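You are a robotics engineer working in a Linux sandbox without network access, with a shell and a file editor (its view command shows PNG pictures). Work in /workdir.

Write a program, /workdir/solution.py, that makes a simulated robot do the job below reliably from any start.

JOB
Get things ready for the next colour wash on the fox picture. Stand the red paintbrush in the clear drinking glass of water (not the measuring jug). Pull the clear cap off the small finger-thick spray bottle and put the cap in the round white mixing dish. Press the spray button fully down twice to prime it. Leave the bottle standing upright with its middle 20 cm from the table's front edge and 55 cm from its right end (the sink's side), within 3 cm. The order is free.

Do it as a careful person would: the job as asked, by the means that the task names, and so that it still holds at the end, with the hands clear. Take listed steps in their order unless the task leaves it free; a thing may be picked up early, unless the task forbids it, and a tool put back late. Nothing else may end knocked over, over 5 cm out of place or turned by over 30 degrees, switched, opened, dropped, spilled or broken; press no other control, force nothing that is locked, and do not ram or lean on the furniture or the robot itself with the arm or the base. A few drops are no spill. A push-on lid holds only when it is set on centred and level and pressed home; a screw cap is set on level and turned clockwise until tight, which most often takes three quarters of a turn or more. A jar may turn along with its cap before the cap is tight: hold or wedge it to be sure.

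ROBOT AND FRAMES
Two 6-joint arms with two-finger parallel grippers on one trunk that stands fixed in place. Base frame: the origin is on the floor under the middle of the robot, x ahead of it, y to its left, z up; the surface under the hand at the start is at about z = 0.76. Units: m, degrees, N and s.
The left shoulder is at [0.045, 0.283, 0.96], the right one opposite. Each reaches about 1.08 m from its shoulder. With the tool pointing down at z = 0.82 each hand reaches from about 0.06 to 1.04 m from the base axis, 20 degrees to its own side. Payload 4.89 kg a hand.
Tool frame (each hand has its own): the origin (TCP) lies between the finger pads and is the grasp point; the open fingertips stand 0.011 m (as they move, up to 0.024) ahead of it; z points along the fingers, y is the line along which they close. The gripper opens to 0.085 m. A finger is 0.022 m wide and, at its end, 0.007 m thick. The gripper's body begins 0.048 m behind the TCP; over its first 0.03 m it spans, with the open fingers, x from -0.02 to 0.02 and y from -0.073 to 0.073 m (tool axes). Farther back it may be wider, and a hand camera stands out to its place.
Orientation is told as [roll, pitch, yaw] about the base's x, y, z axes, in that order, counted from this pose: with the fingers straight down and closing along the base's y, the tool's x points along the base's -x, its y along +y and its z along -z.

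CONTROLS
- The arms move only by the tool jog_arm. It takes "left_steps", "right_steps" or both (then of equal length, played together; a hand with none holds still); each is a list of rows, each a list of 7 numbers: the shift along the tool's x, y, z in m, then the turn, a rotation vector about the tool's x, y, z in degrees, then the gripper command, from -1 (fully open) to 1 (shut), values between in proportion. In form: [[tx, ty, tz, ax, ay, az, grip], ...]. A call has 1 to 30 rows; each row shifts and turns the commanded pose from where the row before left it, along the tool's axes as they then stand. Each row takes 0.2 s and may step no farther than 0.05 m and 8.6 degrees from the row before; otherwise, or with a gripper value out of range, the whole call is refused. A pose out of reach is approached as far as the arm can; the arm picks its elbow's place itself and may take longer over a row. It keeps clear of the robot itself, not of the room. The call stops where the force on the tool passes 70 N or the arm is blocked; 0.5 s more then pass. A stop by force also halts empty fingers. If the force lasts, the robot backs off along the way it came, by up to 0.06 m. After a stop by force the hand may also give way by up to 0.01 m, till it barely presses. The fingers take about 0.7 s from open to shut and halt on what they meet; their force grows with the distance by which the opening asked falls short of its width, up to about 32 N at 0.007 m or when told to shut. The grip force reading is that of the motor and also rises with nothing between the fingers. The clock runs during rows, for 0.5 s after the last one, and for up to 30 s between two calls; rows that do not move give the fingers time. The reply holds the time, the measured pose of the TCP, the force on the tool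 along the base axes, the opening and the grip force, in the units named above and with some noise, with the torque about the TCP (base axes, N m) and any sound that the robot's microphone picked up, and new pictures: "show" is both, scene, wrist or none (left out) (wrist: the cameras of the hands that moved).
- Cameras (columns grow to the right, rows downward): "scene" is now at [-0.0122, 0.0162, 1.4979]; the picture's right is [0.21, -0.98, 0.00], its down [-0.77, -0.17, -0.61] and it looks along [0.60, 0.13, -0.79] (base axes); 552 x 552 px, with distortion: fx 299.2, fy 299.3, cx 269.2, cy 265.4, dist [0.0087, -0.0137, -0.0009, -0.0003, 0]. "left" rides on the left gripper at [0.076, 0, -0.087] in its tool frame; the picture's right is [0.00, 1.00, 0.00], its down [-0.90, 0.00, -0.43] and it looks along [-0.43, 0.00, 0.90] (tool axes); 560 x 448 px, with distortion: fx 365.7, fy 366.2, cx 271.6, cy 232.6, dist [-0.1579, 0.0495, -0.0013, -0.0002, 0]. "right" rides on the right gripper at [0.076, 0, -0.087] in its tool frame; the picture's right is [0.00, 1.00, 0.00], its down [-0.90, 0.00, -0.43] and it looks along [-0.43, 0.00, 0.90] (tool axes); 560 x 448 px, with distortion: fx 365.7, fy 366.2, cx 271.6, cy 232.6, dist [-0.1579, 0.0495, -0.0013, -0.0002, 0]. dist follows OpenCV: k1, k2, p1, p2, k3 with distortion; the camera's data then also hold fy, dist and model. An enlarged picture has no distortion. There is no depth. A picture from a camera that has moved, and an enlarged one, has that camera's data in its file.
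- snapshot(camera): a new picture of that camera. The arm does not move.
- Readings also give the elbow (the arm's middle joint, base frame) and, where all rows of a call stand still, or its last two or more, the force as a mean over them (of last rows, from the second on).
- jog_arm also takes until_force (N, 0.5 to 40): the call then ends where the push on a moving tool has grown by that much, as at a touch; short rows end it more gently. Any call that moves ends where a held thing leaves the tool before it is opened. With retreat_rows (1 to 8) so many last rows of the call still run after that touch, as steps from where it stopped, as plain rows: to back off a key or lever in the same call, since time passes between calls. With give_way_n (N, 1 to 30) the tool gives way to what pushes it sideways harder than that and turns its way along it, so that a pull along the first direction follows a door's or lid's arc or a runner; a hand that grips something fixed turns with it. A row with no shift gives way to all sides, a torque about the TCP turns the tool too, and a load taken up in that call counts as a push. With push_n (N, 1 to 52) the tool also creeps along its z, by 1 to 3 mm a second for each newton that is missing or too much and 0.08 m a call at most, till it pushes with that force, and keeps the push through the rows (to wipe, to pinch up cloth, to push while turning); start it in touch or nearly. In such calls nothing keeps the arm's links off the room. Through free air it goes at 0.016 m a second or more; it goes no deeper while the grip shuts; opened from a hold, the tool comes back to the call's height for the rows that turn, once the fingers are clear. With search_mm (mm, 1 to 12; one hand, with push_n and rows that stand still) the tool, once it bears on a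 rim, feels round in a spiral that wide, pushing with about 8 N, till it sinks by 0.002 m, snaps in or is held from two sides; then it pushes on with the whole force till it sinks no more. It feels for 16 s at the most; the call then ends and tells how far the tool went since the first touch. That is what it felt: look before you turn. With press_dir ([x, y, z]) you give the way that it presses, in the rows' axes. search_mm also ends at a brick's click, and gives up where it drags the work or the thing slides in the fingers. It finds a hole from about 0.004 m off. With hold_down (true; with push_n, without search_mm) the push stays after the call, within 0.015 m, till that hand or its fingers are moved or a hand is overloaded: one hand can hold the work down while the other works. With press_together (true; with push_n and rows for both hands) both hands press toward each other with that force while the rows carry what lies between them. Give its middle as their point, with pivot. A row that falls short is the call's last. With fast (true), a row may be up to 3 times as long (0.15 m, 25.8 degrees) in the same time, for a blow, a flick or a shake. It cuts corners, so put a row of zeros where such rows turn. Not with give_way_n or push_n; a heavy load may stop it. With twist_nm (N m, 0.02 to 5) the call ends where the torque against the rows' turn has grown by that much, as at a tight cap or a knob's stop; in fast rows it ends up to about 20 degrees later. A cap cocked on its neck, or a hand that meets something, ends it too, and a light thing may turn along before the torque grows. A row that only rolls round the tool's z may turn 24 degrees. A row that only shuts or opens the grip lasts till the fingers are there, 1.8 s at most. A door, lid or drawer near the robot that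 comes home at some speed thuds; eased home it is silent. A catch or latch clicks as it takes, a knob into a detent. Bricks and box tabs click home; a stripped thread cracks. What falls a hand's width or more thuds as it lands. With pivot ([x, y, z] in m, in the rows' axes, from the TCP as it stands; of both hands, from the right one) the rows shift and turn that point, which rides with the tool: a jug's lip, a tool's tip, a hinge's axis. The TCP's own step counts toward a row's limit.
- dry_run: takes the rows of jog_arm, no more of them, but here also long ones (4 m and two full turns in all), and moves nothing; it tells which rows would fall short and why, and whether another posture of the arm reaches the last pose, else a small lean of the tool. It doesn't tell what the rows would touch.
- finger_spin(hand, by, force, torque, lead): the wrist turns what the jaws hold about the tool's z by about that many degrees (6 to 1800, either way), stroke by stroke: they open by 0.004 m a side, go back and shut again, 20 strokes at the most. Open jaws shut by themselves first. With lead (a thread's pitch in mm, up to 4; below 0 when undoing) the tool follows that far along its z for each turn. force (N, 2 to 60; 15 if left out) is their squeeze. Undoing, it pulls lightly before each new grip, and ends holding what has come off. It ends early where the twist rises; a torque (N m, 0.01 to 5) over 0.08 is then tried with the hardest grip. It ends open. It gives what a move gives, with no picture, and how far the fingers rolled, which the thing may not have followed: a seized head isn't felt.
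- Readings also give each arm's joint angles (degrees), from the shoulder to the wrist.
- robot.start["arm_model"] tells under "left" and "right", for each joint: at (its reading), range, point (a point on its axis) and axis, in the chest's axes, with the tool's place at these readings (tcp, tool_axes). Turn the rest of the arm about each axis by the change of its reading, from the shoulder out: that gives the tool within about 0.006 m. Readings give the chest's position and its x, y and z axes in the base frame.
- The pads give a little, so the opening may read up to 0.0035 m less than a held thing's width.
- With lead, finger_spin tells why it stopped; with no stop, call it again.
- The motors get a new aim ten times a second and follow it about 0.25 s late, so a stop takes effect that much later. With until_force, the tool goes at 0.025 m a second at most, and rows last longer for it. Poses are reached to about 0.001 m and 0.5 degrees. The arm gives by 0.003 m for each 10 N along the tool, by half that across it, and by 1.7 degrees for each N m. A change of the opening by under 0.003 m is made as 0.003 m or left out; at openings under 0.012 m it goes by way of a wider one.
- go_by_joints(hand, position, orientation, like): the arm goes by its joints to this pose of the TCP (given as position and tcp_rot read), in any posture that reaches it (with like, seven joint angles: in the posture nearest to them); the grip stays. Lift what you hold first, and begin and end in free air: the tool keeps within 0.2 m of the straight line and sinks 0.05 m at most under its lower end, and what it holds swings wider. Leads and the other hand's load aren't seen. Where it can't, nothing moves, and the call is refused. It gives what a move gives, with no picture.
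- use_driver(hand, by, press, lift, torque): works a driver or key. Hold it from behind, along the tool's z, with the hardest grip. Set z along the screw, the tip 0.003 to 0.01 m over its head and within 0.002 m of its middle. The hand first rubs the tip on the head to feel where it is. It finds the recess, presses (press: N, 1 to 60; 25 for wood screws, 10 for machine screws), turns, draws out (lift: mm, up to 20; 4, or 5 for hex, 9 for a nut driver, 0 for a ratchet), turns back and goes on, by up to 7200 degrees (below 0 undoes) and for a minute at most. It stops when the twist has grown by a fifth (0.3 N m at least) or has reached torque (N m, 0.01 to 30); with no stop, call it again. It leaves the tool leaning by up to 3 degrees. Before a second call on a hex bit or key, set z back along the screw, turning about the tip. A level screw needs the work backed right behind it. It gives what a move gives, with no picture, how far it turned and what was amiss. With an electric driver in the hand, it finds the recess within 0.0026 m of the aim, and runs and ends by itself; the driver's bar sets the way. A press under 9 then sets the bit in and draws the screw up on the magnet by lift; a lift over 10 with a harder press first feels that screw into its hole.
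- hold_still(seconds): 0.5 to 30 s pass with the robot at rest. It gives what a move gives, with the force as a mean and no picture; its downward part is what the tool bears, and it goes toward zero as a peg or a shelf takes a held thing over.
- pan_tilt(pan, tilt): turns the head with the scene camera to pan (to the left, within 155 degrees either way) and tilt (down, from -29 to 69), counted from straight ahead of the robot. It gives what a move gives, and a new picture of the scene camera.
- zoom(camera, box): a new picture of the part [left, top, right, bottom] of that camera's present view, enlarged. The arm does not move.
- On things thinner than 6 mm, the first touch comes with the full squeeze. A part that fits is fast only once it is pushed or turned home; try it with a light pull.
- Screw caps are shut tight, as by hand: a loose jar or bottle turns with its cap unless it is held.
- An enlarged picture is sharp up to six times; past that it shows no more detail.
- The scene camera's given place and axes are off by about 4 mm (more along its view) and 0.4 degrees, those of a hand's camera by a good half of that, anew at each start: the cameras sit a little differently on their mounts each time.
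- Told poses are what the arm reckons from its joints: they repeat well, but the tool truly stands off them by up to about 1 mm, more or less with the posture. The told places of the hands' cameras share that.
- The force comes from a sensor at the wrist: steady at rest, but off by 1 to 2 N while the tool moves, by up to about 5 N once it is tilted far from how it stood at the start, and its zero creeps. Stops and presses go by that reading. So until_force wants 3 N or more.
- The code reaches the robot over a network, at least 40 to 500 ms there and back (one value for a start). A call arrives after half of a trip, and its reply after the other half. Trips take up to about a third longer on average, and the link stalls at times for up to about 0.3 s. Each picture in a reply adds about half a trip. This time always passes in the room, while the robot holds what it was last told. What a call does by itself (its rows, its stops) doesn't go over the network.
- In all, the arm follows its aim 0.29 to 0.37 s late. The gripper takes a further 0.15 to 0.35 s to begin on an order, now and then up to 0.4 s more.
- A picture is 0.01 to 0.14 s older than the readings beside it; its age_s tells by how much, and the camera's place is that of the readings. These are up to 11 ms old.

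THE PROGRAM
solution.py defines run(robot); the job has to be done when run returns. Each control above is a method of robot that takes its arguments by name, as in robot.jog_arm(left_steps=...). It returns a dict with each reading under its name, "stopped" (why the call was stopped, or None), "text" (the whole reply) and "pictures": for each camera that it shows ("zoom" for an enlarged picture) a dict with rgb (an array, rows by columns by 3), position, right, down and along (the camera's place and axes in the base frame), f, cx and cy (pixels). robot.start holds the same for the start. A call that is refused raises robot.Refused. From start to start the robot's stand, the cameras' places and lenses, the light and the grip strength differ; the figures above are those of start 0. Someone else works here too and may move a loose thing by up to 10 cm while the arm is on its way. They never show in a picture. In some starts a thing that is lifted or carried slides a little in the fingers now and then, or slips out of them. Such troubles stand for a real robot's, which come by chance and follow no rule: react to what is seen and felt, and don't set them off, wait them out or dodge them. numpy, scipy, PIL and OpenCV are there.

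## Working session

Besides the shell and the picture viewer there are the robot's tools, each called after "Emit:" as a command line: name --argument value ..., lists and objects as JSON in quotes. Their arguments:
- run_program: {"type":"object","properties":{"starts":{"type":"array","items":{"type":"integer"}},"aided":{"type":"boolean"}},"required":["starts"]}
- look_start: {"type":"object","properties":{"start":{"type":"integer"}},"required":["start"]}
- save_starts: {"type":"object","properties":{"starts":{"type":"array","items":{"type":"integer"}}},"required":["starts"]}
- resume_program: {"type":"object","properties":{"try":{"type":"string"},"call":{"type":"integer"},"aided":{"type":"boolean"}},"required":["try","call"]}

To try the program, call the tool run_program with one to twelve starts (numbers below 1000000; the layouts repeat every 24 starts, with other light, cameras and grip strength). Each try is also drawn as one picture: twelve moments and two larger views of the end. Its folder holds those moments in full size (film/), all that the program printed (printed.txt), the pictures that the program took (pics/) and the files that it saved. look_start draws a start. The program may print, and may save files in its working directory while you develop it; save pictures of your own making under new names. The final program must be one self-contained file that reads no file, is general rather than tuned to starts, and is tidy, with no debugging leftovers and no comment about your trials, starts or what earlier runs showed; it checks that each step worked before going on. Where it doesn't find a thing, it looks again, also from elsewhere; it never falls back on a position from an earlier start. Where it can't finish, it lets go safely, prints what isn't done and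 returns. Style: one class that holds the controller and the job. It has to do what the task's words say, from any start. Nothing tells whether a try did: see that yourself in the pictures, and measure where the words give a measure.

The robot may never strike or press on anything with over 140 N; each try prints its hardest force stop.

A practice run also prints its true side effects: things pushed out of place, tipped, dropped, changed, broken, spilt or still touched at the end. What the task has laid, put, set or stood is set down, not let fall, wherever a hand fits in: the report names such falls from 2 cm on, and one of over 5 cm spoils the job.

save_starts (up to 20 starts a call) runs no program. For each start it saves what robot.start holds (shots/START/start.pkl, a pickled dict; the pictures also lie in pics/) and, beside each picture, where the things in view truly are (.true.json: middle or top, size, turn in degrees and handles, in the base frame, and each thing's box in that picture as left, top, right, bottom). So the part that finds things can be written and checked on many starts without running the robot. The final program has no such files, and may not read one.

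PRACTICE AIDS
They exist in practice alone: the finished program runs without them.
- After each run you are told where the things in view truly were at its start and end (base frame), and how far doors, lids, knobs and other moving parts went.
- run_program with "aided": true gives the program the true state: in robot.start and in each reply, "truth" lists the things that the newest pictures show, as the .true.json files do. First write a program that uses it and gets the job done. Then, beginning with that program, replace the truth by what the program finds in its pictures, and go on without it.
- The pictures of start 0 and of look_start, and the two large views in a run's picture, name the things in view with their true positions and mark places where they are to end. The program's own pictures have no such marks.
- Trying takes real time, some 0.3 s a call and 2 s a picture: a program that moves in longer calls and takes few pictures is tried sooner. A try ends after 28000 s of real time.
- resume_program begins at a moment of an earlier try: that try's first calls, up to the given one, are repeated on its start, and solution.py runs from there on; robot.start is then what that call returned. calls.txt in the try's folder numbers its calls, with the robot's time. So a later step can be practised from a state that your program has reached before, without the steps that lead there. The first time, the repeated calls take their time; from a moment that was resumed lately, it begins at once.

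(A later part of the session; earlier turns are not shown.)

View /workdir/tmp/h0.png

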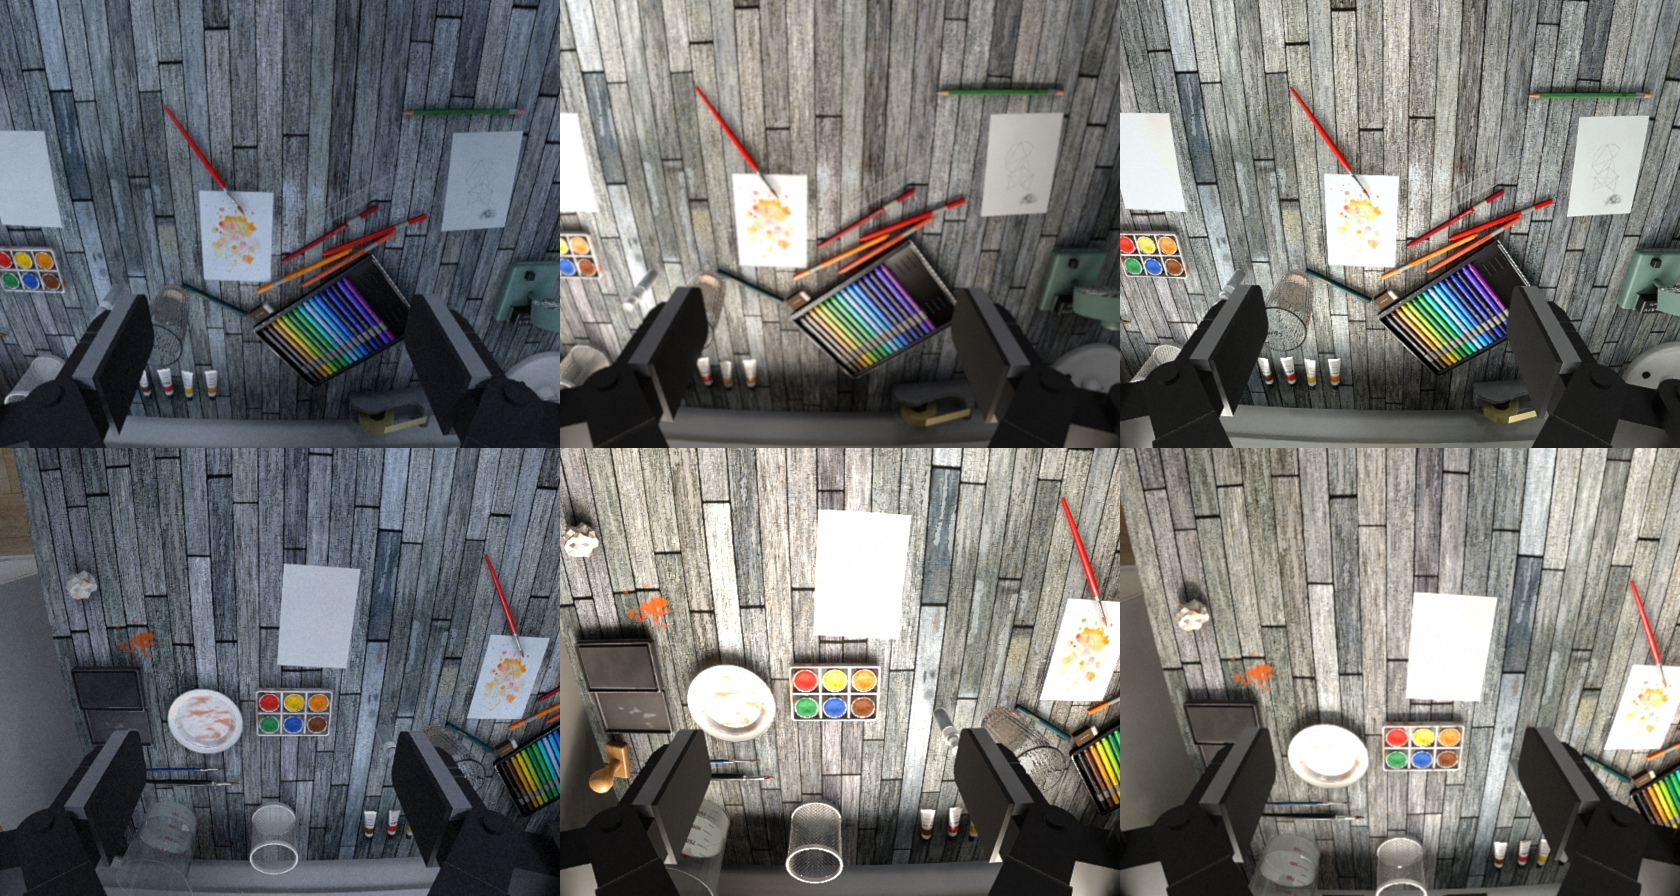

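```bash
cd /workdir; mkdir -p dev; cat > dev/base.py <<'E'
import numpy as np, cv2, pickle
from scipy.spatial.transform import Rotation as Rot
DOWN = np.diag([-1.0, 1.0, -1.0])
def rpy(r=0,p=0,y=0): return Rot.from_euler('xyz',[r,p,y],degrees=True).as_matrix()@DOWN
class Ctl:
    def __init__(s, robot):
        s.robot=robot; s.r=robot.start; s.grip={'left':-1.0,'right':-1.0}; s.truth={}
        s.note(robot.start)
    def note(s,r):
        s.r=r
        for t in (r.get('truth') or []) if not isinstance(r.get('truth'),dict) else r['truth']['things']: s.truth[t['name']]=t
        return r
    def pose(s,h): return np.array(s.r[h+'_position']), rpy(*s.r[h+'_tcp_rot'])
    def rows(s,h,p,R,step=0.04,ang=7.5):
        p0,R0=s.pose(h); p=np.array(p,float)
        rv=Rot.from_matrix(R0.T@R).as_rotvec()
        n=max(1,int(np.ceil(max(np.linalg.norm(p-p0)/step,np.degrees(np.linalg.norm(rv))/ang))))
        out=[]
        for i in range(n):
            Ri=R0@Rot.from_rotvec(rv*i/n).as_matrix()
            out.append([*map(float,Ri.T@(p-p0)/n),*map(float,np.degrees(rv)/n),s.grip[h]])
        return out
    def move(s,h,p,R=None,step=0.04,ang=7.5,**kw):
        if R is None: R=s.pose(h)[1]
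        rows=s.rows(h,p,R,step,ang)
        for i in range(0,len(rows),30):
            r=s.note(s.robot.jog_arm(**{h+'_steps':rows[i:i+30]},**kw))
            if r['stopped']: break
        q,Q=s.pose(h)
        print(h,'t',r['t'],'to',np.round(p,4),'err',np.round((q-p)*1000,1),round(np.degrees(Rot.from_matrix(Q.T@R).magnitude()),2),'F',r[h+'_force'],'w',r[h+'_width'],r[h+'_grip_force'],'J',r[h+'_joint angles'],r['stopped'])
        return r
    def jaw(s,h,w):
        s.grip[h]=float(np.clip(1-2*w/0.085,-1,1))
        r=s.note(s.robot.jog_arm(**{h+'_steps':[[0,0,0,0,0,0,s.grip[h]]]}))
        print(h,'jaw',w,'t',r['t'],'w',r[h+'_width'],r[h+'_grip_force'],'F',r[h+'_force'],r['stopped'])
        return r
    def snap(s,c): return s.note(s.robot.snapshot(camera=c))['pictures'][c]
    def zoom(s,c,pic,P,half):
        d=np.array(P)-pic['position']; z=d@pic['along']
        u=pic['cx']+pic['f']*(d@pic['right'])/z; v=pic['cy']+pic['f']*(d@pic['down'])/z
        H,W=pic['rgb'].shape[:2]
        u=np.clip(u,half,W-half); v=np.clip(v,half,H-half)
        r=s.note(s.robot.zoom(camera=c,box=[int(u-half),int(v-half),int(u+half),int(v+half)]))
        return r['pictures']['zoom']
E
cat dev/base.py > solution.py; cat >> solution.py <<'E'
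def run(robot):
    c=Ctl(robot)
    print(type(robot.start.get('truth')), [m for m in dir(robot) if not m.startswith('_')])
    B=np.array(c.truth['small spray bottle']['centre']); G=np.array(c.truth['water glass']['centre'])
    sc=robot.start['pictures']['scene']
    z=c.zoom('scene',sc,(B+G)/2,46)
    print(c.r['text']); print({k:(v if k!='rgb' else v.shape) for k,v in z.items()})
    c.move('right',[B[0]-0.1,B[1]-0.1,1.0],rpy(0,0,0))
    p=c.snap('right'); c.zoom('right',p,B,60)
    c.move('right',[B[0]-0.12,B[1],0.93],rpy(0,0,0))
    p=c.snap('right'); z=c.zoom('right',p,B,80)
    print({k:(v if k!='rgb' else v.shape) for k,v in z.items()})
    c.move('right',[B[0],B[1]-0.05,0.95],rpy(0,0,90))
    p=c.snap('right'); c.zoom('right',p,B,80)
    c.move('right',[B[0],B[1],0.90],rpy(0,0,90))
    p=c.snap('right'); c.zoom('right',p,B,80)
    p=c.snap('scene'); c.zoom('scene',p,[B[0],B[1],0.95],70)
    c.move('right',[G[0],G[1],1.0],rpy(0,0,0))
    p=c.snap('right'); c.zoom('right',p,G,100)
    print(c.r['text'])
    print(c.r.keys())
E
```

```text
(no output)
```

Emit:
run_program --starts '[0]' --aided true

```text
start 0: the program crashed; ended at 0 s after 1 calls; force stops 0; side effects: none; picture: runs/004_start0/film.png
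truly, at the start (base frame, m): red paintbrush middle [0.563, 0.133, 0.764], turned -57.0 degrees; water glass middle [0.79, 0.061, 0.817], turned -90.0 degrees; small spray bottle middle [0.772, -0.032, 0.798], turned -90.0 degrees; spray button middle [0.772, -0.032, 0.841], slid to -0.0 (shut 0.0, open 0.005); table front top [0.345, 0.15, 0.76], turned -90.0 degrees; blank card middle [0.585, -0.15, 0.76], turned -93.0 degrees; red paint pan middle [0.715, -0.218, 0.766], turned -10.0 degrees; yellow paint pan middle [0.715, -0.18, 0.766], turned -50.0 degrees; mixing dish middle [0.75, -0.32, 0.769], turned -90.0 degrees; orange paint pan middle [0.715, -0.142, 0.766], turned -90.0 degrees; paint tin middle [0.735, -0.18, 0.766], turned -90.0 degrees; green paint pan middle [0.755, -0.218, 0.766], turned 110.0 degrees; paper ball middle [0.53, -0.48, 0.775], turned -70.0 degrees; blue paint pan middle [0.755, -0.18, 0.766], turned 70.0 degrees; brown paint pan middle [0.755, -0.142, 0.766], turned 30.0 degrees; spray bottle cap middle [0.772, -0.032, 0.837], turned -90.0 degrees
truly, at the end (base frame, m): red paintbrush middle [0.563, 0.133, 0.764], turned -57.0 degrees; water glass middle [0.79, 0.061, 0.817], turned -90.0 degrees; small spray bottle middle [0.772, -0.032, 0.798], turned -90.0 degrees; spray button middle [0.772, -0.032, 0.841], slid to -0.0 (shut 0.0, open 0.005); table front top [0.345, 0.15, 0.76], turned -90.0 degrees; blank card middle [0.585, -0.15, 0.76], turned -93.0 degrees; red paint pan middle [0.715, -0.218, 0.766], turned -10.0 degrees; yellow paint pan middle [0.715, -0.18, 0.766], turned -50.0 degrees; mixing dish middle [0.75, -0.32, 0.769], turned -90.0 degrees; orange paint pan middle [0.715, -0.142, 0.766], turned -90.0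 degrees; paint tin middle [0.735, -0.18, 0.766], turned -90.0 degrees; green paint pan middle [0.755, -0.218, 0.766], turned 110.0 degrees; paper ball middle [0.53, -0.48, 0.775], turned -70.0 degrees; blue paint pan middle [0.755, -0.18, 0.766], turned 70.0 degrees; brown paint pan middle [0.755, -0.142, 0.766], turned 30.0 degrees; spray bottle cap middle [0.772, -0.032, 0.837], turned -90.0 degrees
truly, parts that move: spray button slides from 0 (shut) to 5 (open) mm: -0 at the start, -0 to -0 on the way, -0 at the end
<class 'list'> ['Refused', 'start']
6.00 times; it has an f, cx and cy of its own
{'position': array([-0.0122,  0.0162,  1.4979]), 'right': array([ 0.2134, -0.977 ,  0.    ]), 'down': array([-0.774 , -0.169 , -0.6102]), 'along': array([ 0.5961,  0.1302, -0.7923]), 'f': 1796.2, 'cx': -23.0, 'cy': 619.8, 'age_s': 0.087, 'rgb': (552, 552, 3)}
Traceback (most recent call last):
  File "solution.py", line 52, in run
    c.move('right',[B[0]-0.1,B[1]-0.1,1.0],rpy(0,0,0))
    ~~~~~~^^^^^^^^^^^^^^^^^^^^^^^^^^^^^^^^^^^^^^^^^^^^
  File "solution.py", line 25, in move
    rows=s.rows(h,p,R,step,ang)
  File "solution.py", line 15, in rows
    p0,R0=s.pose(h); p=np.array(p,float)
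          ~~~~~~^^^
  File "solution.py", line 13, in pose
    def pose(s,h): return np.array(s.r[h+'_position']), rpy(*s.r[h+'_tcp_rot'])
                                   ~~~^^^^^^^^^^^^^^^
KeyError: 'right_position'
```

```bash
cd /workdir; sed -i 's/        s.r=r$/        s.r={**s.r,**r}/' dev/base.py solution.py; grep -n "s.r=" solution.py
```

```text
7:        s.robot=robot; s.r=robot.start; s.grip={'left':-1.0,'right':-1.0}; s.truth={}
10:        s.r={**s.r,**r}
```

Emit:
run_program --starts '[0]' --aided true

```text
start 0: the program ran to its end; ended at 14 s after 18 calls; force stops 0; side effects: none; picture: runs/005_start0/film.png
truly, at the start (base frame, m): red paintbrush middle [0.563, 0.133, 0.764], turned -57.0 degrees; water glass middle [0.79, 0.061, 0.817], turned -90.0 degrees; small spray bottle middle [0.772, -0.032, 0.798], turned -90.0 degrees; spray button middle [0.772, -0.032, 0.841], slid to -0.0 (shut 0.0, open 0.005); table front top [0.345, 0.15, 0.76], turned -90.0 degrees; blank card middle [0.585, -0.15, 0.76], turned -93.0 degrees; red paint pan middle [0.715, -0.218, 0.766], turned -10.0 degrees; yellow paint pan middle [0.715, -0.18, 0.766], turned -50.0 degrees; mixing dish middle [0.75, -0.32, 0.769], turned -90.0 degrees; orange paint pan middle [0.715, -0.142, 0.766], turned -90.0 degrees; paint tin middle [0.735, -0.18, 0.766], turned -90.0 degrees; green paint pan middle [0.755, -0.218, 0.766], turned 110.0 degrees; paper ball middle [0.53, -0.48, 0.775], turned -70.0 degrees; blue paint pan middle [0.755, -0.18, 0.766], turned 70.0 degrees; brown paint pan middle [0.755, -0.142, 0.766], turned 30.0 degrees; spray bottle cap middle [0.772, -0.032, 0.837], turned -90.0 degrees
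truly, at the end (base frame, m): red paintbrush middle [0.563, 0.133, 0.764], turned -57.0 degrees; water glass middle [0.79, 0.061, 0.817], turned -90.0 degrees; small spray bottle middle [0.772, -0.032, 0.798], turned -90.0 degrees; spray button middle [0.772, -0.032, 0.841], slid to -0.0 (shut 0.0, open 0.005); table front top [0.345, 0.15, 0.76], turned -90.0 degrees; spray bottle cap middle [0.772, -0.032, 0.837], turned -90.0 degrees; fineliner middle [0.787, 0.128, 0.765], turned 150.0 degrees; fineliner cap middle [0.813, 0.17, 0.765], turned 150.0 degrees; eraser middle [0.811, 0.206, 0.765], turned -52.0 degrees; orange pen cap middle [0.765, 0.212, 0.764], turned 28.0 degrees; painted fox card middle [0.68, 0.17, 0.76], turned -92.0 degrees; red paint tube middle [0.985, 0.022, 0.766], turned 92.0 degrees; yellow paint tube middle [0.989, 0.063, 0.766], turned 89.0 degrees; orange paint tube middle [0.985, 0.109, 0.766], turned 86.0 degrees; brown paint pan middle [0.755, -0.142, 0.766], turned 30.0 degrees; orange paint pan middle [0.715, -0.142, 0.766], turned -90.0 degrees
truly, parts that move: spray button slides from 0 (shut) to 5 (open) mm: -0 at the start, -0 to -0 on the way, -0 at the end
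<class 'list'> ['Refused', 'start']
6.00 times; it has an f, cx and cy of its own
{'position': array([-0.0122,  0.0162,  1.4979]), 'right': array([ 0.2134, -0.977 ,  0.    ]), 'down': array([-0.774 , -0.169 , -0.6102]), 'along': array([ 0.5961,  0.1302, -0.7923]), 'f': 1796.2, 'cx': -23.0, 'cy': 619.8, 'age_s': 0.087, 'rgb': (552, 552, 3)}
right t 2.1 to [ 0.672 -0.132  1.   ] err [ 0.1  0.6 -0.4] 0.1 F [0.4, -0.2, 0.0] w 0.0853 0.0 J [13.8, 25.8, 0.0, 79.1, 104.8, 90.0, 13.9] None
right t 4.1 to [ 0.652 -0.032  0.93 ] err [ 0.4 -0.4  0.5] 0.14 F [0.5, -0.3, 0.5] w 0.0853 0.1 J [22.3, 32.9, 0.0, 78.7, 111.5, 90.1, 22.4] None
{'position': array([ 0.5767, -0.0328,  1.0187]), 'right': array([-1.e-04,  1.e+00, -1.e-03]), 'down': array([9.034e-01, 5.000e-04, 4.288e-01]), 'along': array([ 4.288e-01, -9.000e-04, -9.034e-01]), 'f': 960.9, 'cx': 278.8, 'cy': -66.8, 'age_s': 0.071, 'rgb': (445, 560, 3)}
right t 7.9 to [ 0.772 -0.082  0.95 ] err [0.1 0.3 0.1] 0.49 F [-0.1, -0.1, 0.1] w 0.0853 0.0 J [15.5, 43.2, 0.0, 58.2, 101.8, 89.7, -74.7] None
right t 9.4 to [ 0.772 -0.032  0.9  ] err [-0.3 -0.5  0.2] 0.37 F [0.2, -0.1, 0.0] w 0.0853 0.2 J [19.1, 48.9, 0.0, 55.3, 104.1, 90.2, -71.1] None
right t 13.6 to [0.79  0.061 1.   ] err [ 0.2 -0.2 -0.6] 0.42 F [0.1, -0.7, -0.2] w 0.0853 0.1 J [24.5, 64.8, 0.0, 10.5, 75.3, 89.9, 25.0] None
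2.15 times; it has an f, cx and cy of its own
dict_keys(['stopped', 'text', 't', 'left_position', 'left_tcp_rot', 'left_force', 'left_wrist_torque', 'left_width', 'left_grip_force', 'left_joint angles', 'left_elbow', 'right_position', 'right_tcp_rot', 'right_force', 'right_wrist_torque', 'right_width', 'right_grip_force', 'right_joint angles', 'right_elbow', 'chest position', 'chest axes', 'head pan, tilt', 'truth', 'pictures', 'arm_model', '6.00 times; it has an f, cx and cy of its own', "right joints allow a turn about the tool's z of", 'taken', '3.56 times; it has an f, cx and cy of its own', '2.63 times; it has an f, cx and cy of its own', '2.74 times; it has an f, cx and cy of its own', '3.95 times; it has an f, cx and cy of its own', '2.15 times; it has an f, cx and cy of its own'])
```

```bash
cd /workdir; ls runs/005_start0 runs/005_start0/pics; cat runs/005_start0/calls.txt | cut -c1-150 | head -20; cat > dev/mont.py <<'E'
import sys,cv2,numpy as np
def mont(ims,cols,out,scale=1.0,labels=None):
    H=max(i.shape[0] for i in ims); W=max(i.shape[1] for i in ims)
    rows=(len(ims)+cols-1)//cols
    M=np.zeros((rows*H,cols*W,3),np.uint8)
    for k,i in enumerate(ims):
        if i.ndim==2: i=cv2.cvtColor(i,cv2.COLOR_GRAY2BGR)
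        i=i.copy()
        if labels: cv2.putText(i,str(labels[k]),(3,14),0,0.5,(0,255,255),1)
        M[k//cols*H:k//cols*H+i.shape[0],k%cols*W:k%cols*W+i.shape[1]]=i
    if scale!=1: M=cv2.resize(M,None,fx=scale,fy=scale,interpolation=cv2.INTER_AREA)
    cv2.imwrite(out,M)
if __name__=='__main__':
    out,cols,scale=sys.argv[1],int(sys.argv[2]),float(sys.argv[3]); fs=sys.argv[4:]
    mont([cv2.imread(f) for f in fs],cols,out,scale,['/'.join([f.split('/')[-3][:14],f.split('/')[-1][:-4]]) if f.count('/')>1 else f for f in fs])
E
python3 dev/mont.py tmp/m.png 3 1 runs/005_start0/pics/*zoom.png
```

```text
runs/005_start0:
calls.txt
film
film.png
pics
printed.txt
solution.py

runs/005_start0/pics:
000_left.json
000_left.png
000_right.json
000_right.png
000_scene.json
000_scene.png
001_zoom.json
001_zoom.png
003_right.json
003_right.png
004_zoom.json
004_zoom.png
006_right.json
006_right.png
007_zoom.json
007_zoom.png
010_right.json
010_right.png
011_zoom.json
011_zoom.png
013_right.json
013_right.png
014_zoom.json
014_zoom.png
015_scene.json
015_scene.png
016_zoom.json
016_zoom.png
018_right.json
018_right.png
019_zoom.json
019_zoom.png
1 0.1 s zoom
2 2.1 s jog_arm
3 2.2 s snapshot
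4 2.4 s zoom
5 4.1 s jog_arm
6 4.2 s snapshot
7 4.4 s zoom
8 7.9 s jog_arm
9 8.0 s snapshot
10 8.2 s zoom
11 9.4 s jog_arm
12 9.5 s snapshot
13 9.7 s zoom
14 9.9 s snapshot
15 10.1 s zoom
16 13.6 s jog_arm
17 13.7 s snapshot
18 13.9 s zoom
```

View /workdir/tmp/m.png

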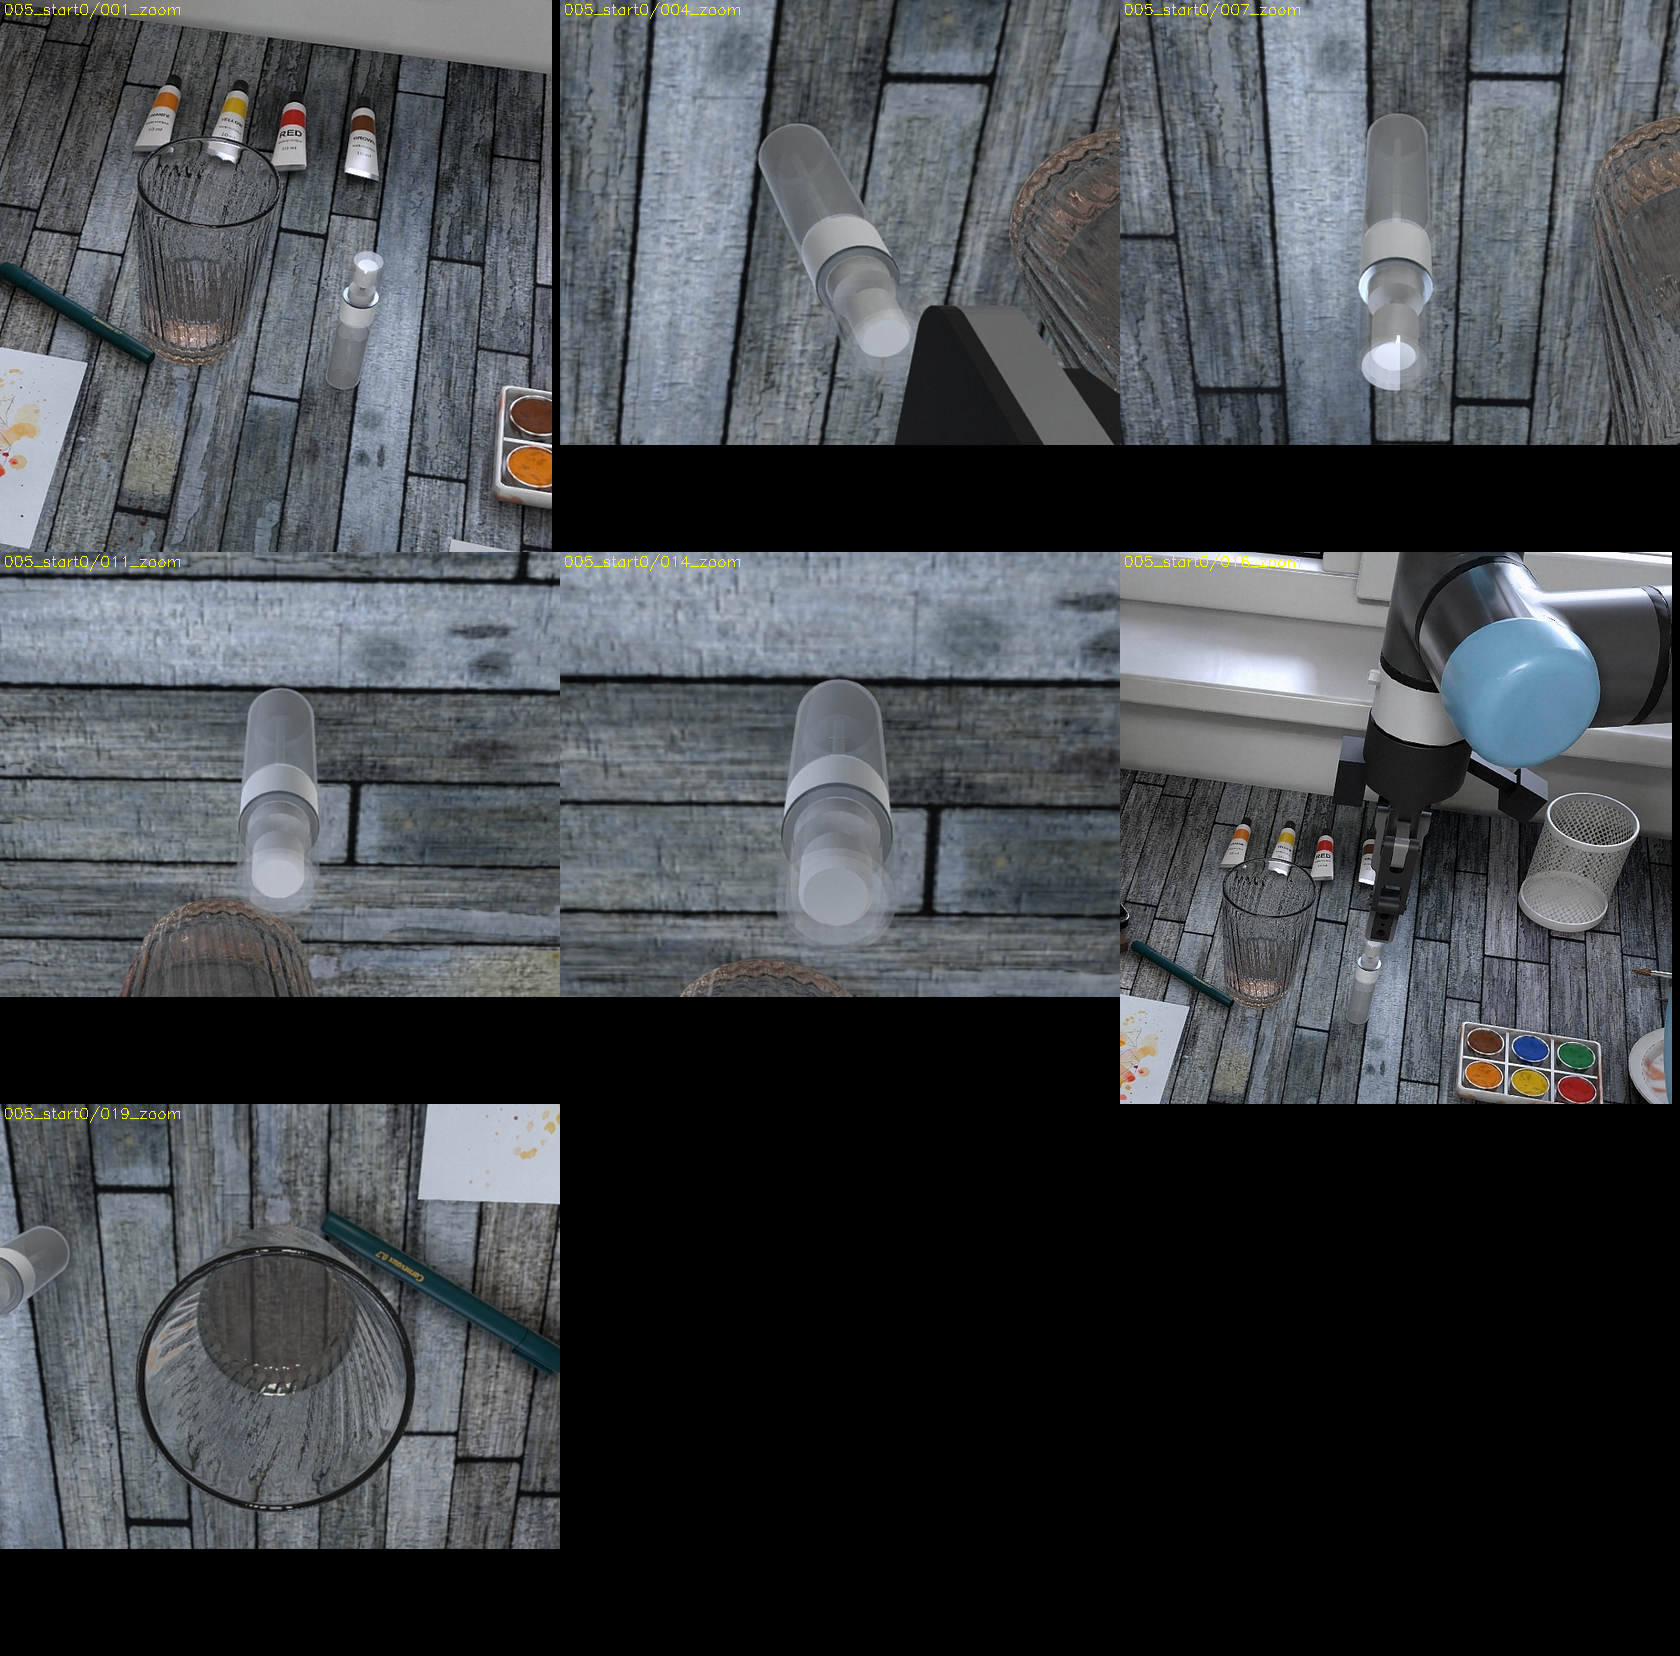

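```bash
cd /workdir; cat > dev/kin.py <<'E'
import numpy as np, pickle
from scipy.spatial.transform import Rotation as Rot
DOWN = np.diag([-1.0, 1.0, -1.0])
def rpy(r=0,p=0,y=0): return Rot.from_euler('xyz',[r,p,y],degrees=True).as_matrix()@DOWN
st=pickle.load(open('/workdir/shots/0/start.pkl','rb'))
def fk(h,q):
    m=st['arm_model'][h]; R=np.eye(3); t=np.array([0,0,0.96]); pts=[];axs=[]
    for i in range(7):
        a=np.array(m['axis'][i]); p=np.array(m['point'][i])
        pts.append(R@p+t); axs.append(R@a)
        if not a.any(): continue
        Q=Rot.from_rotvec(a*np.radians(q[i]-m['at'][i])).as_matrix()
        t=t+R@(p-Q@p); R=R@Q
    return R@np.array(m['tcp'])+t, R@np.array(m['tool_axes']).T, np.array(pts), np.array(axs)
def ik(h,q,p,R):
    q=np.array(q,float)
    for _ in range(30):
        P,Q,pts,ax=fk(h,q)
        e=np.r_[p-P,Rot.from_matrix(R@Q.T).as_rotvec()]
        if np.abs(e).max()<1e-4: break
        J=np.vstack([np.cross(ax,P-pts).T,ax.T])
        q+=np.degrees(np.clip(J.T@np.linalg.solve(J@J.T+1e-5*np.eye(6),e),-.3,.3))
    return q,np.abs(e).max()
def path(h,way,q=None):
    q=np.array(st['arm_model'][h]['at']) if q is None else q
    for p,R in way:
        P,Q,_,_=fk(h,q); rv=Rot.from_matrix(Q.T@R).as_rotvec(); p=np.array(p)
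        worst=0; w2=[]
        for s in np.linspace(0,1,30):
            q,e=ik(h,q,P+(p-P)*s,Q@Rot.from_rotvec(rv*s).as_matrix()); worst=max(worst,e); w2.append(q[5])
        pts=fk(h,q)[2]
        print(h,np.round(p,2),'q',np.round(q).astype(int),'err %.3f'%worst,'w2 %d..%d'%(min(w2),max(w2)),'wrist1',np.round(pts[4],2),'wrist2',np.round(pts[5],2),'w3',np.round(pts[6],2))
    return q
if __name__=='__main__':
    print(fk('right',[24.5, 64.8, 0.0, 10.5, 75.3, 89.9, 25.0])[:2])
    for y in (0,-0.1):
        for az in (-90,-60,-45):
            print('hold',y,az); path('left',[([0.42,y,0.795],rpy(0,-45,az))])
    for gy in (0.06,-0.04,-0.14):
      for az in (-90,-60,-30):
        print('brush',gy,az)
        path('left',[([0.52,gy+0.04,0.775],rpy(0,-30,33)),([0.52,gy+0.04,1.0],rpy(0,0,33)),([0.6,gy+0.04,1.05],rpy(0,0,az+180)),([0.79,gy,1.05],rpy(0,60,az+180)),([0.79,gy,0.91],rpy(0,45,az+180))])
E
python3 dev/kin.py
```

```text
(array([0.79015106, 0.06040909, 0.99845041]), array([[-9.99961882e-01,  8.72900452e-03, -7.27650998e-04],
       [ 8.72782100e-03,  9.99960874e-01,  1.61417566e-03],
       [ 7.41572645e-04,  1.60776332e-03, -9.99998452e-01]]))
hold 0 -90
left [0.42 0.   0.8 ] q [ 17  32   0 134 182  47 -67] err 0.000 w2 47..90 wrist1 [0.36 0.32 0.94] wrist2 [0.33 0.2  0.94] w3 [0.42 0.1  0.9 ]
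hold 0 -60
left [0.42 0.   0.8 ] q [ 24  38   0 139 216  66 -27] err 0.000 w2 65..90 wrist1 [0.32 0.3  0.9 ] wrist2 [0.26 0.18 0.9 ] w3 [0.37 0.09 0.9 ]
hold 0 -45
left [0.42 0.   0.8 ] q [ 31  39   0 138 222  80 -10] err 0.000 w2 80..90 wrist1 [0.3  0.27 0.9 ] wrist2 [0.24 0.16 0.9 ] w3 [0.35 0.07 0.9 ]
hold -0.1 -90
left [ 0.42 -0.1   0.8 ] q [ 29  38   0 122 186  52 -52] err 0.000 w2 51..90 wrist1 [0.4  0.23 0.92] wrist2 [0.34 0.11 0.92] w3 [0.42 0.   0.9 ]
hold -0.1 -60
left [ 0.42 -0.1   0.8 ] q [ 37  41   0 126 209  74 -17] err 0.000 w2 73..90 wrist1 [0.35 0.19 0.9 ] wrist2 [0.28 0.09 0.9 ] w3 [ 0.37 -0.01  0.9 ]
hold -0.1 -45
left [ 0.42 -0.1   0.8 ] q [ 42  42   0 125 212  88  -2] err 0.000 w2 86..90 wrist1 [0.33 0.16 0.9 ] wrist2 [0.25 0.07 0.9 ] w3 [ 0.35 -0.03  0.9 ]
brush 0.06 -90
left [0.52 0.1  0.78] q [ 32  34   0 120 167 117  62] err 0.000 w2 90..117 wrist1 [0.4  0.19 0.96] wrist2 [0.34 0.09 0.96] w3 [0.46 0.06 0.9 ]
left [0.52 0.1  1.  ] q [ 21  10   0 100 110  90  54] err 0.000 w2 89..117 wrist1 [0.47 0.25 1.24] wrist2 [0.43 0.14 1.24] w3 [0.52 0.1  1.14]
left [0.6  0.1  1.05] q [ 18  18   0  83 101  90 108] err 0.000 w2 89..89 wrist1 [0.54 0.25 1.29] wrist2 [0.5  0.13 1.29] w3 [0.6  0.1  1.19]
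left [0.79 0.06 1.05] q [  1  38   0  71 111  30  93] err 0.000 w2 30..89 wrist1 [0.69 0.4  1.17] wrist2 [0.69 0.27 1.17] w3 [0.79 0.18 1.12]
left [0.79 0.06 0.91] q [  4  45   0  74 123  45  96] err 0.000 w2 30..45 wrist1 [0.7  0.37 1.07] wrist2 [0.69 0.24 1.07] w3 [0.79 0.16 1.01]
brush 0.06 -60
left [0.52 0.1  0.78] q [ 32  34   0 120 167 117  62] err 0.000 w2 90..117 wrist1 [0.4  0.19 0.96] wrist2 [0.34 0.09 0.96] w3 [0.46 0.06 0.9 ]
left [0.52 0.1  1.  ] q [ 21  10   0 100 110  90  54] err 0.000 w2 89..117 wrist1 [0.47 0.25 1.24] wrist2 [0.43 0.14 1.24] w3 [0.52 0.1  1.14]
left [0.6  0.1  1.05] q [ 18  18   0  83 101  90 138] err 0.000 w2 89..89 wrist1 [0.54 0.25 1.29] wrist2 [0.51 0.13 1.29] w3 [0.6  0.1  1.19]
left [0.79 0.06 1.05] q [  4  34   0  89 167  44 143] err 0.000 w2 44..89 wrist1 [0.62 0.37 1.1 ] wrist2 [0.61 0.25 1.1 ] w3 [0.73 0.17 1.12]
left [0.79 0.06 0.91] q [  7  41   0  89 161  56 137] err 0.000 w2 44..55 wrist1 [0.63 0.34 1.03] wrist2 [0.62 0.22 1.03] w3 [0.74 0.15 1.01]
brush 0.06 -30
left [0.52 0.1  0.78] q [ 32  34   0 120 167 117  62] err 0.000 w2 90..117 wrist1 [0.4  0.19 0.96] wrist2 [0.34 0.09 0.96] w3 [0.46 0.06 0.9 ]
left [0.52 0.1  1.  ] q [ 21  10   0 100 110  90  54] err 0.000 w2 89..117 wrist1 [0.47 0.25 1.24] wrist2 [0.43 0.14 1.24] w3 [0.52 0.1  1.14]
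left [0.6  0.1  1.05] q [ 18  18   0  83 101  90 168] err 0.000 w2 89..89 wrist1 [0.54 0.25 1.29] wrist2 [0.51 0.13 1.29] w3 [0.6  0.1  1.19]
left [0.79 0.06 1.05] q [ 12  32   0  95 186  75 171] err 0.000 w2 74..89 wrist1 [0.58 0.3  1.09] wrist2 [0.56 0.18 1.09] w3 [0.68 0.12 1.12]
left [0.79 0.06 0.91] q [ 13  40   0  94 178  78 168] err 0.000 w2 74..78 wrist1 [0.6  0.29 1.01] wrist2 [0.57 0.16 1.01] w3 [0.7  0.11 1.01]
brush -0.04 -90
left [0.52 0.   0.78] q [ 41  39   0 106 154 119  71] err 0.000 w2 90..118 wrist1 [0.43 0.09 0.97] wrist2 [ 0.34 -0.    0.97] w3 [ 0.46 -0.04  0.9 ]
left [0.52 0.   1.  ] q [ 30  19   0  89 108  90  63] err 0.000 w2 89..118 wrist1 [0.5  0.16 1.24] wrist2 [0.43 0.05 1.24] w3 [0.52 0.   1.14]
left [0.6  0.   1.05] q [ 27  25   0  72  98  90 117] err 0.000 w2 89..89 wrist1 [0.57 0.16 1.29] wrist2 [0.51 0.04 1.29] w3 [ 0.6  -0.    1.19]
left [ 0.79 -0.04  1.05] q [  9  43   0  65 124  31 107] err 0.000 w2 31..89 wrist1 [0.71 0.31 1.15] wrist2 [0.69 0.18 1.15] w3 [0.79 0.08 1.12]
left [ 0.79 -0.04  0.91] q [ 12  50   0  67 128  46 106] err 0.000 w2 31..46 wrist1 [0.72 0.28 1.06] wrist2 [0.69 0.15 1.06] w3 [0.79 0.06 1.01]
brush -0.04 -60
left [0.52 0.   0.78] q [ 41  39   0 106 154 119  71] err 0.000 w2 90..118 wrist1 [0.43 0.09 0.97] wrist2 [ 0.34 -0.    0.97] w3 [ 0.46 -0.04  0.9 ]
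left [0.52 0.   1.  ] q [ 30  19   0  89 108  90  63] err 0.000 w2 89..118 wrist1 [0.5  0.16 1.24] wrist2 [0.43 0.05 1.24] w3 [0.52 0.   1.14]
left [0.6  0.   1.05] q [ 27  25   0  72  98  90 147] err 0.000 w2 89..89 wrist1 [0.57 0.16 1.29] wrist2 [0.51 0.04 1.29] w3 [ 0.6  -0.    1.19]
left [ 0.79 -0.04  1.05] q [ 13  39   0  81 170  50 152] err 0.000 w2 50..89 wrist1 [0.65 0.28 1.09] wrist2 [0.62 0.16 1.09] w3 [0.73 0.07 1.12]
left [ 0.79 -0.04  0.91] q [ 15  46   0  80 162  60 145] err 0.000 w2 50..60 wrist1 [0.66 0.25 1.02] wrist2 [0.63 0.13 1.02] w3 [0.74 0.05 1.01]
brush -0.04 -30
left [0.52 0.   0.78] q [ 41  39   0 106 154 119  71] err 0.000 w2 90..118 wrist1 [0.43 0.09 0.97] wrist2 [ 0.34 -0.    0.97] w3 [ 0.46 -0.04  0.9 ]
left [0.52 0.   1.  ] q [ 30  19   0  89 108  90  63] err 0.000 w2 89..118 wrist1 [0.5  0.16 1.24] wrist2 [0.43 0.05 1.24] w3 [0.52 0.   1.14]
left [0.6  0.   1.05] q [ 27  25   0  72  98  90 177] err 0.000 w2 89..90 wrist1 [0.57 0.16 1.29] wrist2 [0.51 0.04 1.29] w3 [ 0.6  -0.    1.19]
left [ 0.79 -0.04  1.05] q [ 21  38   0  85 182  82 176] err 0.000 w2 82..89 wrist1 [0.61 0.2  1.08] wrist2 [0.56 0.08 1.08] w3 [0.68 0.02 1.12]
left [ 0.79 -0.04  0.91] q [ 22  46   0  84 174  84 174] err 0.000 w2 82..84 wrist1 [0.62 0.19 1.01] wrist2 [0.58 0.07 1.01] w3 [0.7  0.01 1.01]
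brush -0.14 -90
left [ 0.52 -0.1   0.78] q [ 47  45   0  91 142 120  79] err 0.000 w2 90..119 wrist1 [ 0.44 -0.01  0.97] wrist2 [ 0.35 -0.09  0.97] w3 [ 0.46 -0.14  0.9 ]
left [ 0.52 -0.1   1.  ] q [ 37  28   0  76 104  90  70] err 0.000 w2 89..119 wrist1 [0.52 0.06 1.24] wrist2 [ 0.44 -0.04  1.24] w3 [ 0.52 -0.1   1.14]
left [ 0.6  -0.1   1.05] q [ 34  35   0  57  92  90 124] err 0.000 w2 89..89 wrist1 [0.59 0.06 1.29] wrist2 [ 0.52 -0.04  1.29] w3 [ 0.6  -0.1   1.19]
left [ 0.79 -0.14  1.05] q [ 16  51   0  54 131  34 120] err 0.000 w2 33..89 wrist1 [0.74 0.22 1.13] wrist2 [0.7  0.09 1.13] w3 [ 0.79 -0.02  1.12]
left [ 0.79 -0.14  0.91] q [ 19  57   0  54 129  48 116] err 0.000 w2 33..47 wrist1 [0.74 0.18 1.05] wrist2 [0.7  0.06 1.05] w3 [ 0.79 -0.04  1.01]
brush -0.14 -60
left [ 0.52 -0.1   0.78] q [ 47  45   0  91 142 120  79] err 0.000 w2 90..119 wrist1 [ 0.44 -0.01  0.97] wrist2 [ 0.35 -0.09  0.97] w3 [ 0.46 -0.14  0.9 ]
left [ 0.52 -0.1   1.  ] q [ 37  28   0  76 104  90  70] err 0.000 w2 89..119 wrist1 [0.52 0.06 1.24] wrist2 [ 0.44 -0.04  1.24] w3 [ 0.52 -0.1   1.14]
left [ 0.6  -0.1   1.05] q [ 34  35   0  57  92  90 154] err 0.000 w2 89..89 wrist1 [0.59 0.06 1.29] wrist2 [ 0.52 -0.04  1.29] w3 [ 0.6  -0.1   1.19]
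left [ 0.79 -0.14  1.05] q [ 21  46   0  70 168  57 158] err 0.000 w2 56..89 wrist1 [0.67 0.18 1.09] wrist2 [0.63 0.06 1.09] w3 [ 0.73 -0.03  1.12]
left [ 0.79 -0.14  0.91] q [ 22  52   0  68 159  64 152] err 0.000 w2 56..64 wrist1 [0.68 0.16 1.02] wrist2 [0.63 0.04 1.02] w3 [ 0.74 -0.05  1.01]
brush -0.14 -30
left [ 0.52 -0.1   0.78] q [ 47  45   0  91 142 120  79] err 0.000 w2 90..119 wrist1 [ 0.44 -0.01  0.97] wrist2 [ 0.35 -0.09  0.97] w3 [ 0.46 -0.14  0.9 ]
left [ 0.52 -0.1   1.  ] q [ 37  28   0  76 104  90  70] err 0.000 w2 89..119 wrist1 [0.52 0.06 1.24] wrist2 [ 0.44 -0.04  1.24] w3 [ 0.52 -0.1   1.14]
left [ 0.6  -0.1   1.05] q [ 34  35   0  57  92  90 184] err 0.000 w2 89..90 wrist1 [0.59 0.06 1.29] wrist2 [ 0.52 -0.04  1.29] w3 [ 0.6  -0.1   1.19]
left [ 0.79 -0.14  1.05] q [ 29  45   0  72 177  89 179] err 0.000 w2 89..90 wrist1 [0.63 0.1  1.08] wrist2 [ 0.56 -0.01  1.08] w3 [ 0.68 -0.08  1.12]
left [ 0.79 -0.14  0.91] q [ 29  52   0  70 167  89 179] err 0.000 w2 89..89 wrist1 [0.64 0.09 1.01] wrist2 [ 0.58 -0.02  1.01] w3 [ 0.7  -0.09  1.01]
```

```bash
cd /workdir; cat dev/base.py > solution.py; cat >> solution.py <<'E'
def run(robot):
    c=Ctl(robot)
    T=lambda n: np.array(c.truth[n]['centre'])
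    def tr(*ns):
        for n in ns: print('   TRUE',{k:v for k,v in c.truth[n].items() if k in('name','centre','tilt','yaw','now')})
    B=T('small spray bottle'); G=T('water glass')
    goal=np.array([0.42,c.truth['table front']['top'][1]-0.15])
    R=rpy(0,0,90)
    c.jaw('right',0.05)
    c.move('right',[B[0],B[1],0.93],R)
    c.snap('right'); B=T('small spray bottle')
    c.move('right',[B[0],B[1],0.85],R,step=0.02)
    c.snap('right')
    c.jaw('right',0.017)
    c.snap('right')
    c.move('right',[B[0],B[1],0.865],R,step=0.01)
    c.move('right',[*goal,0.865],R,step=0.025)
    c.snap('right'); tr('small spray bottle')
    c.move('right',[*goal,0.845],R,step=0.003,until_force=3)
    L=rpy(0,-45,-75)
    c.jaw('left',0.06)
    H=np.array([*goal,0.797])
    c.move('left',H-0.08*L[:,2],L)
    c.snap('left')
    c.move('left',H,L,step=0.02)
    c.snap('left')
    c.jaw('left',0.0)
    p=c.snap('scene'); c.zoom('scene',p,[*goal,0.85],60)
    c.snap('left'); tr('small spray bottle','spray bottle cap')
    z=c.pose('right')[0][2]
    for k in range(1,9):
        c.move('right',[*goal,z+0.003*k],R,step=0.003)
        print('   L',c.r['left_position'],c.r['left_force'])
    c.move('right',[*goal,0.90],R,step=0.01)
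    c.snap('right'); tr('small spray bottle','spray bottle cap')
    D=np.array([0.75,goal[1]-0.32])
    c.move('right',[*D,0.86],R,step=0.03)
    c.snap('right')
    c.move('right',[*D,0.81],R,step=0.02)
    c.move('right',[*D,0.78],R,step=0.002,until_force=3)
    c.jaw('right',0.035)
    c.move('right',[*D,0.86],R,step=0.02)
    c.snap('right'); tr('mixing dish','spray bottle cap')
    c.move('right',[*goal,0.92],R)
    c.snap('right')
    c.jaw('right',0.0)
    c.move('right',[*goal,0.88],R,step=0.02)
    c.snap('right')
    c.move('right',[*goal,0.86],R,step=0.001,until_force=3)
    p=c.snap('scene'); c.zoom('scene',p,[*goal,0.85],46); tr('spray button')
    for k in range(14):
        r=c.note(robot.jog_arm(right_steps=[[0,0,0.001,0,0,0,1]]+[[0,0,0,0,0,0,1]]*2))
        print(r['right_position'],r['right_force'],r['left_force'],r['stopped'], [l for l in r['text'].split('\n') if 'sound' in l or 'hear' in l])
        if r['right_force'][2]>35: break
    print(r['text'])
    p=c.snap('scene'); c.zoom('scene',p,[*goal,0.85],46); tr('spray button')
    c.move('right',[*goal,0.89],R,step=0.01)
    c.jaw('left',0.06)
    c.move('left',H-0.08*L[:,2],L,step=0.02)
    p=c.snap('scene'); c.zoom('scene',p,[*goal,0.85],46); tr('spray button')
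E
```

```text
(no output)
```

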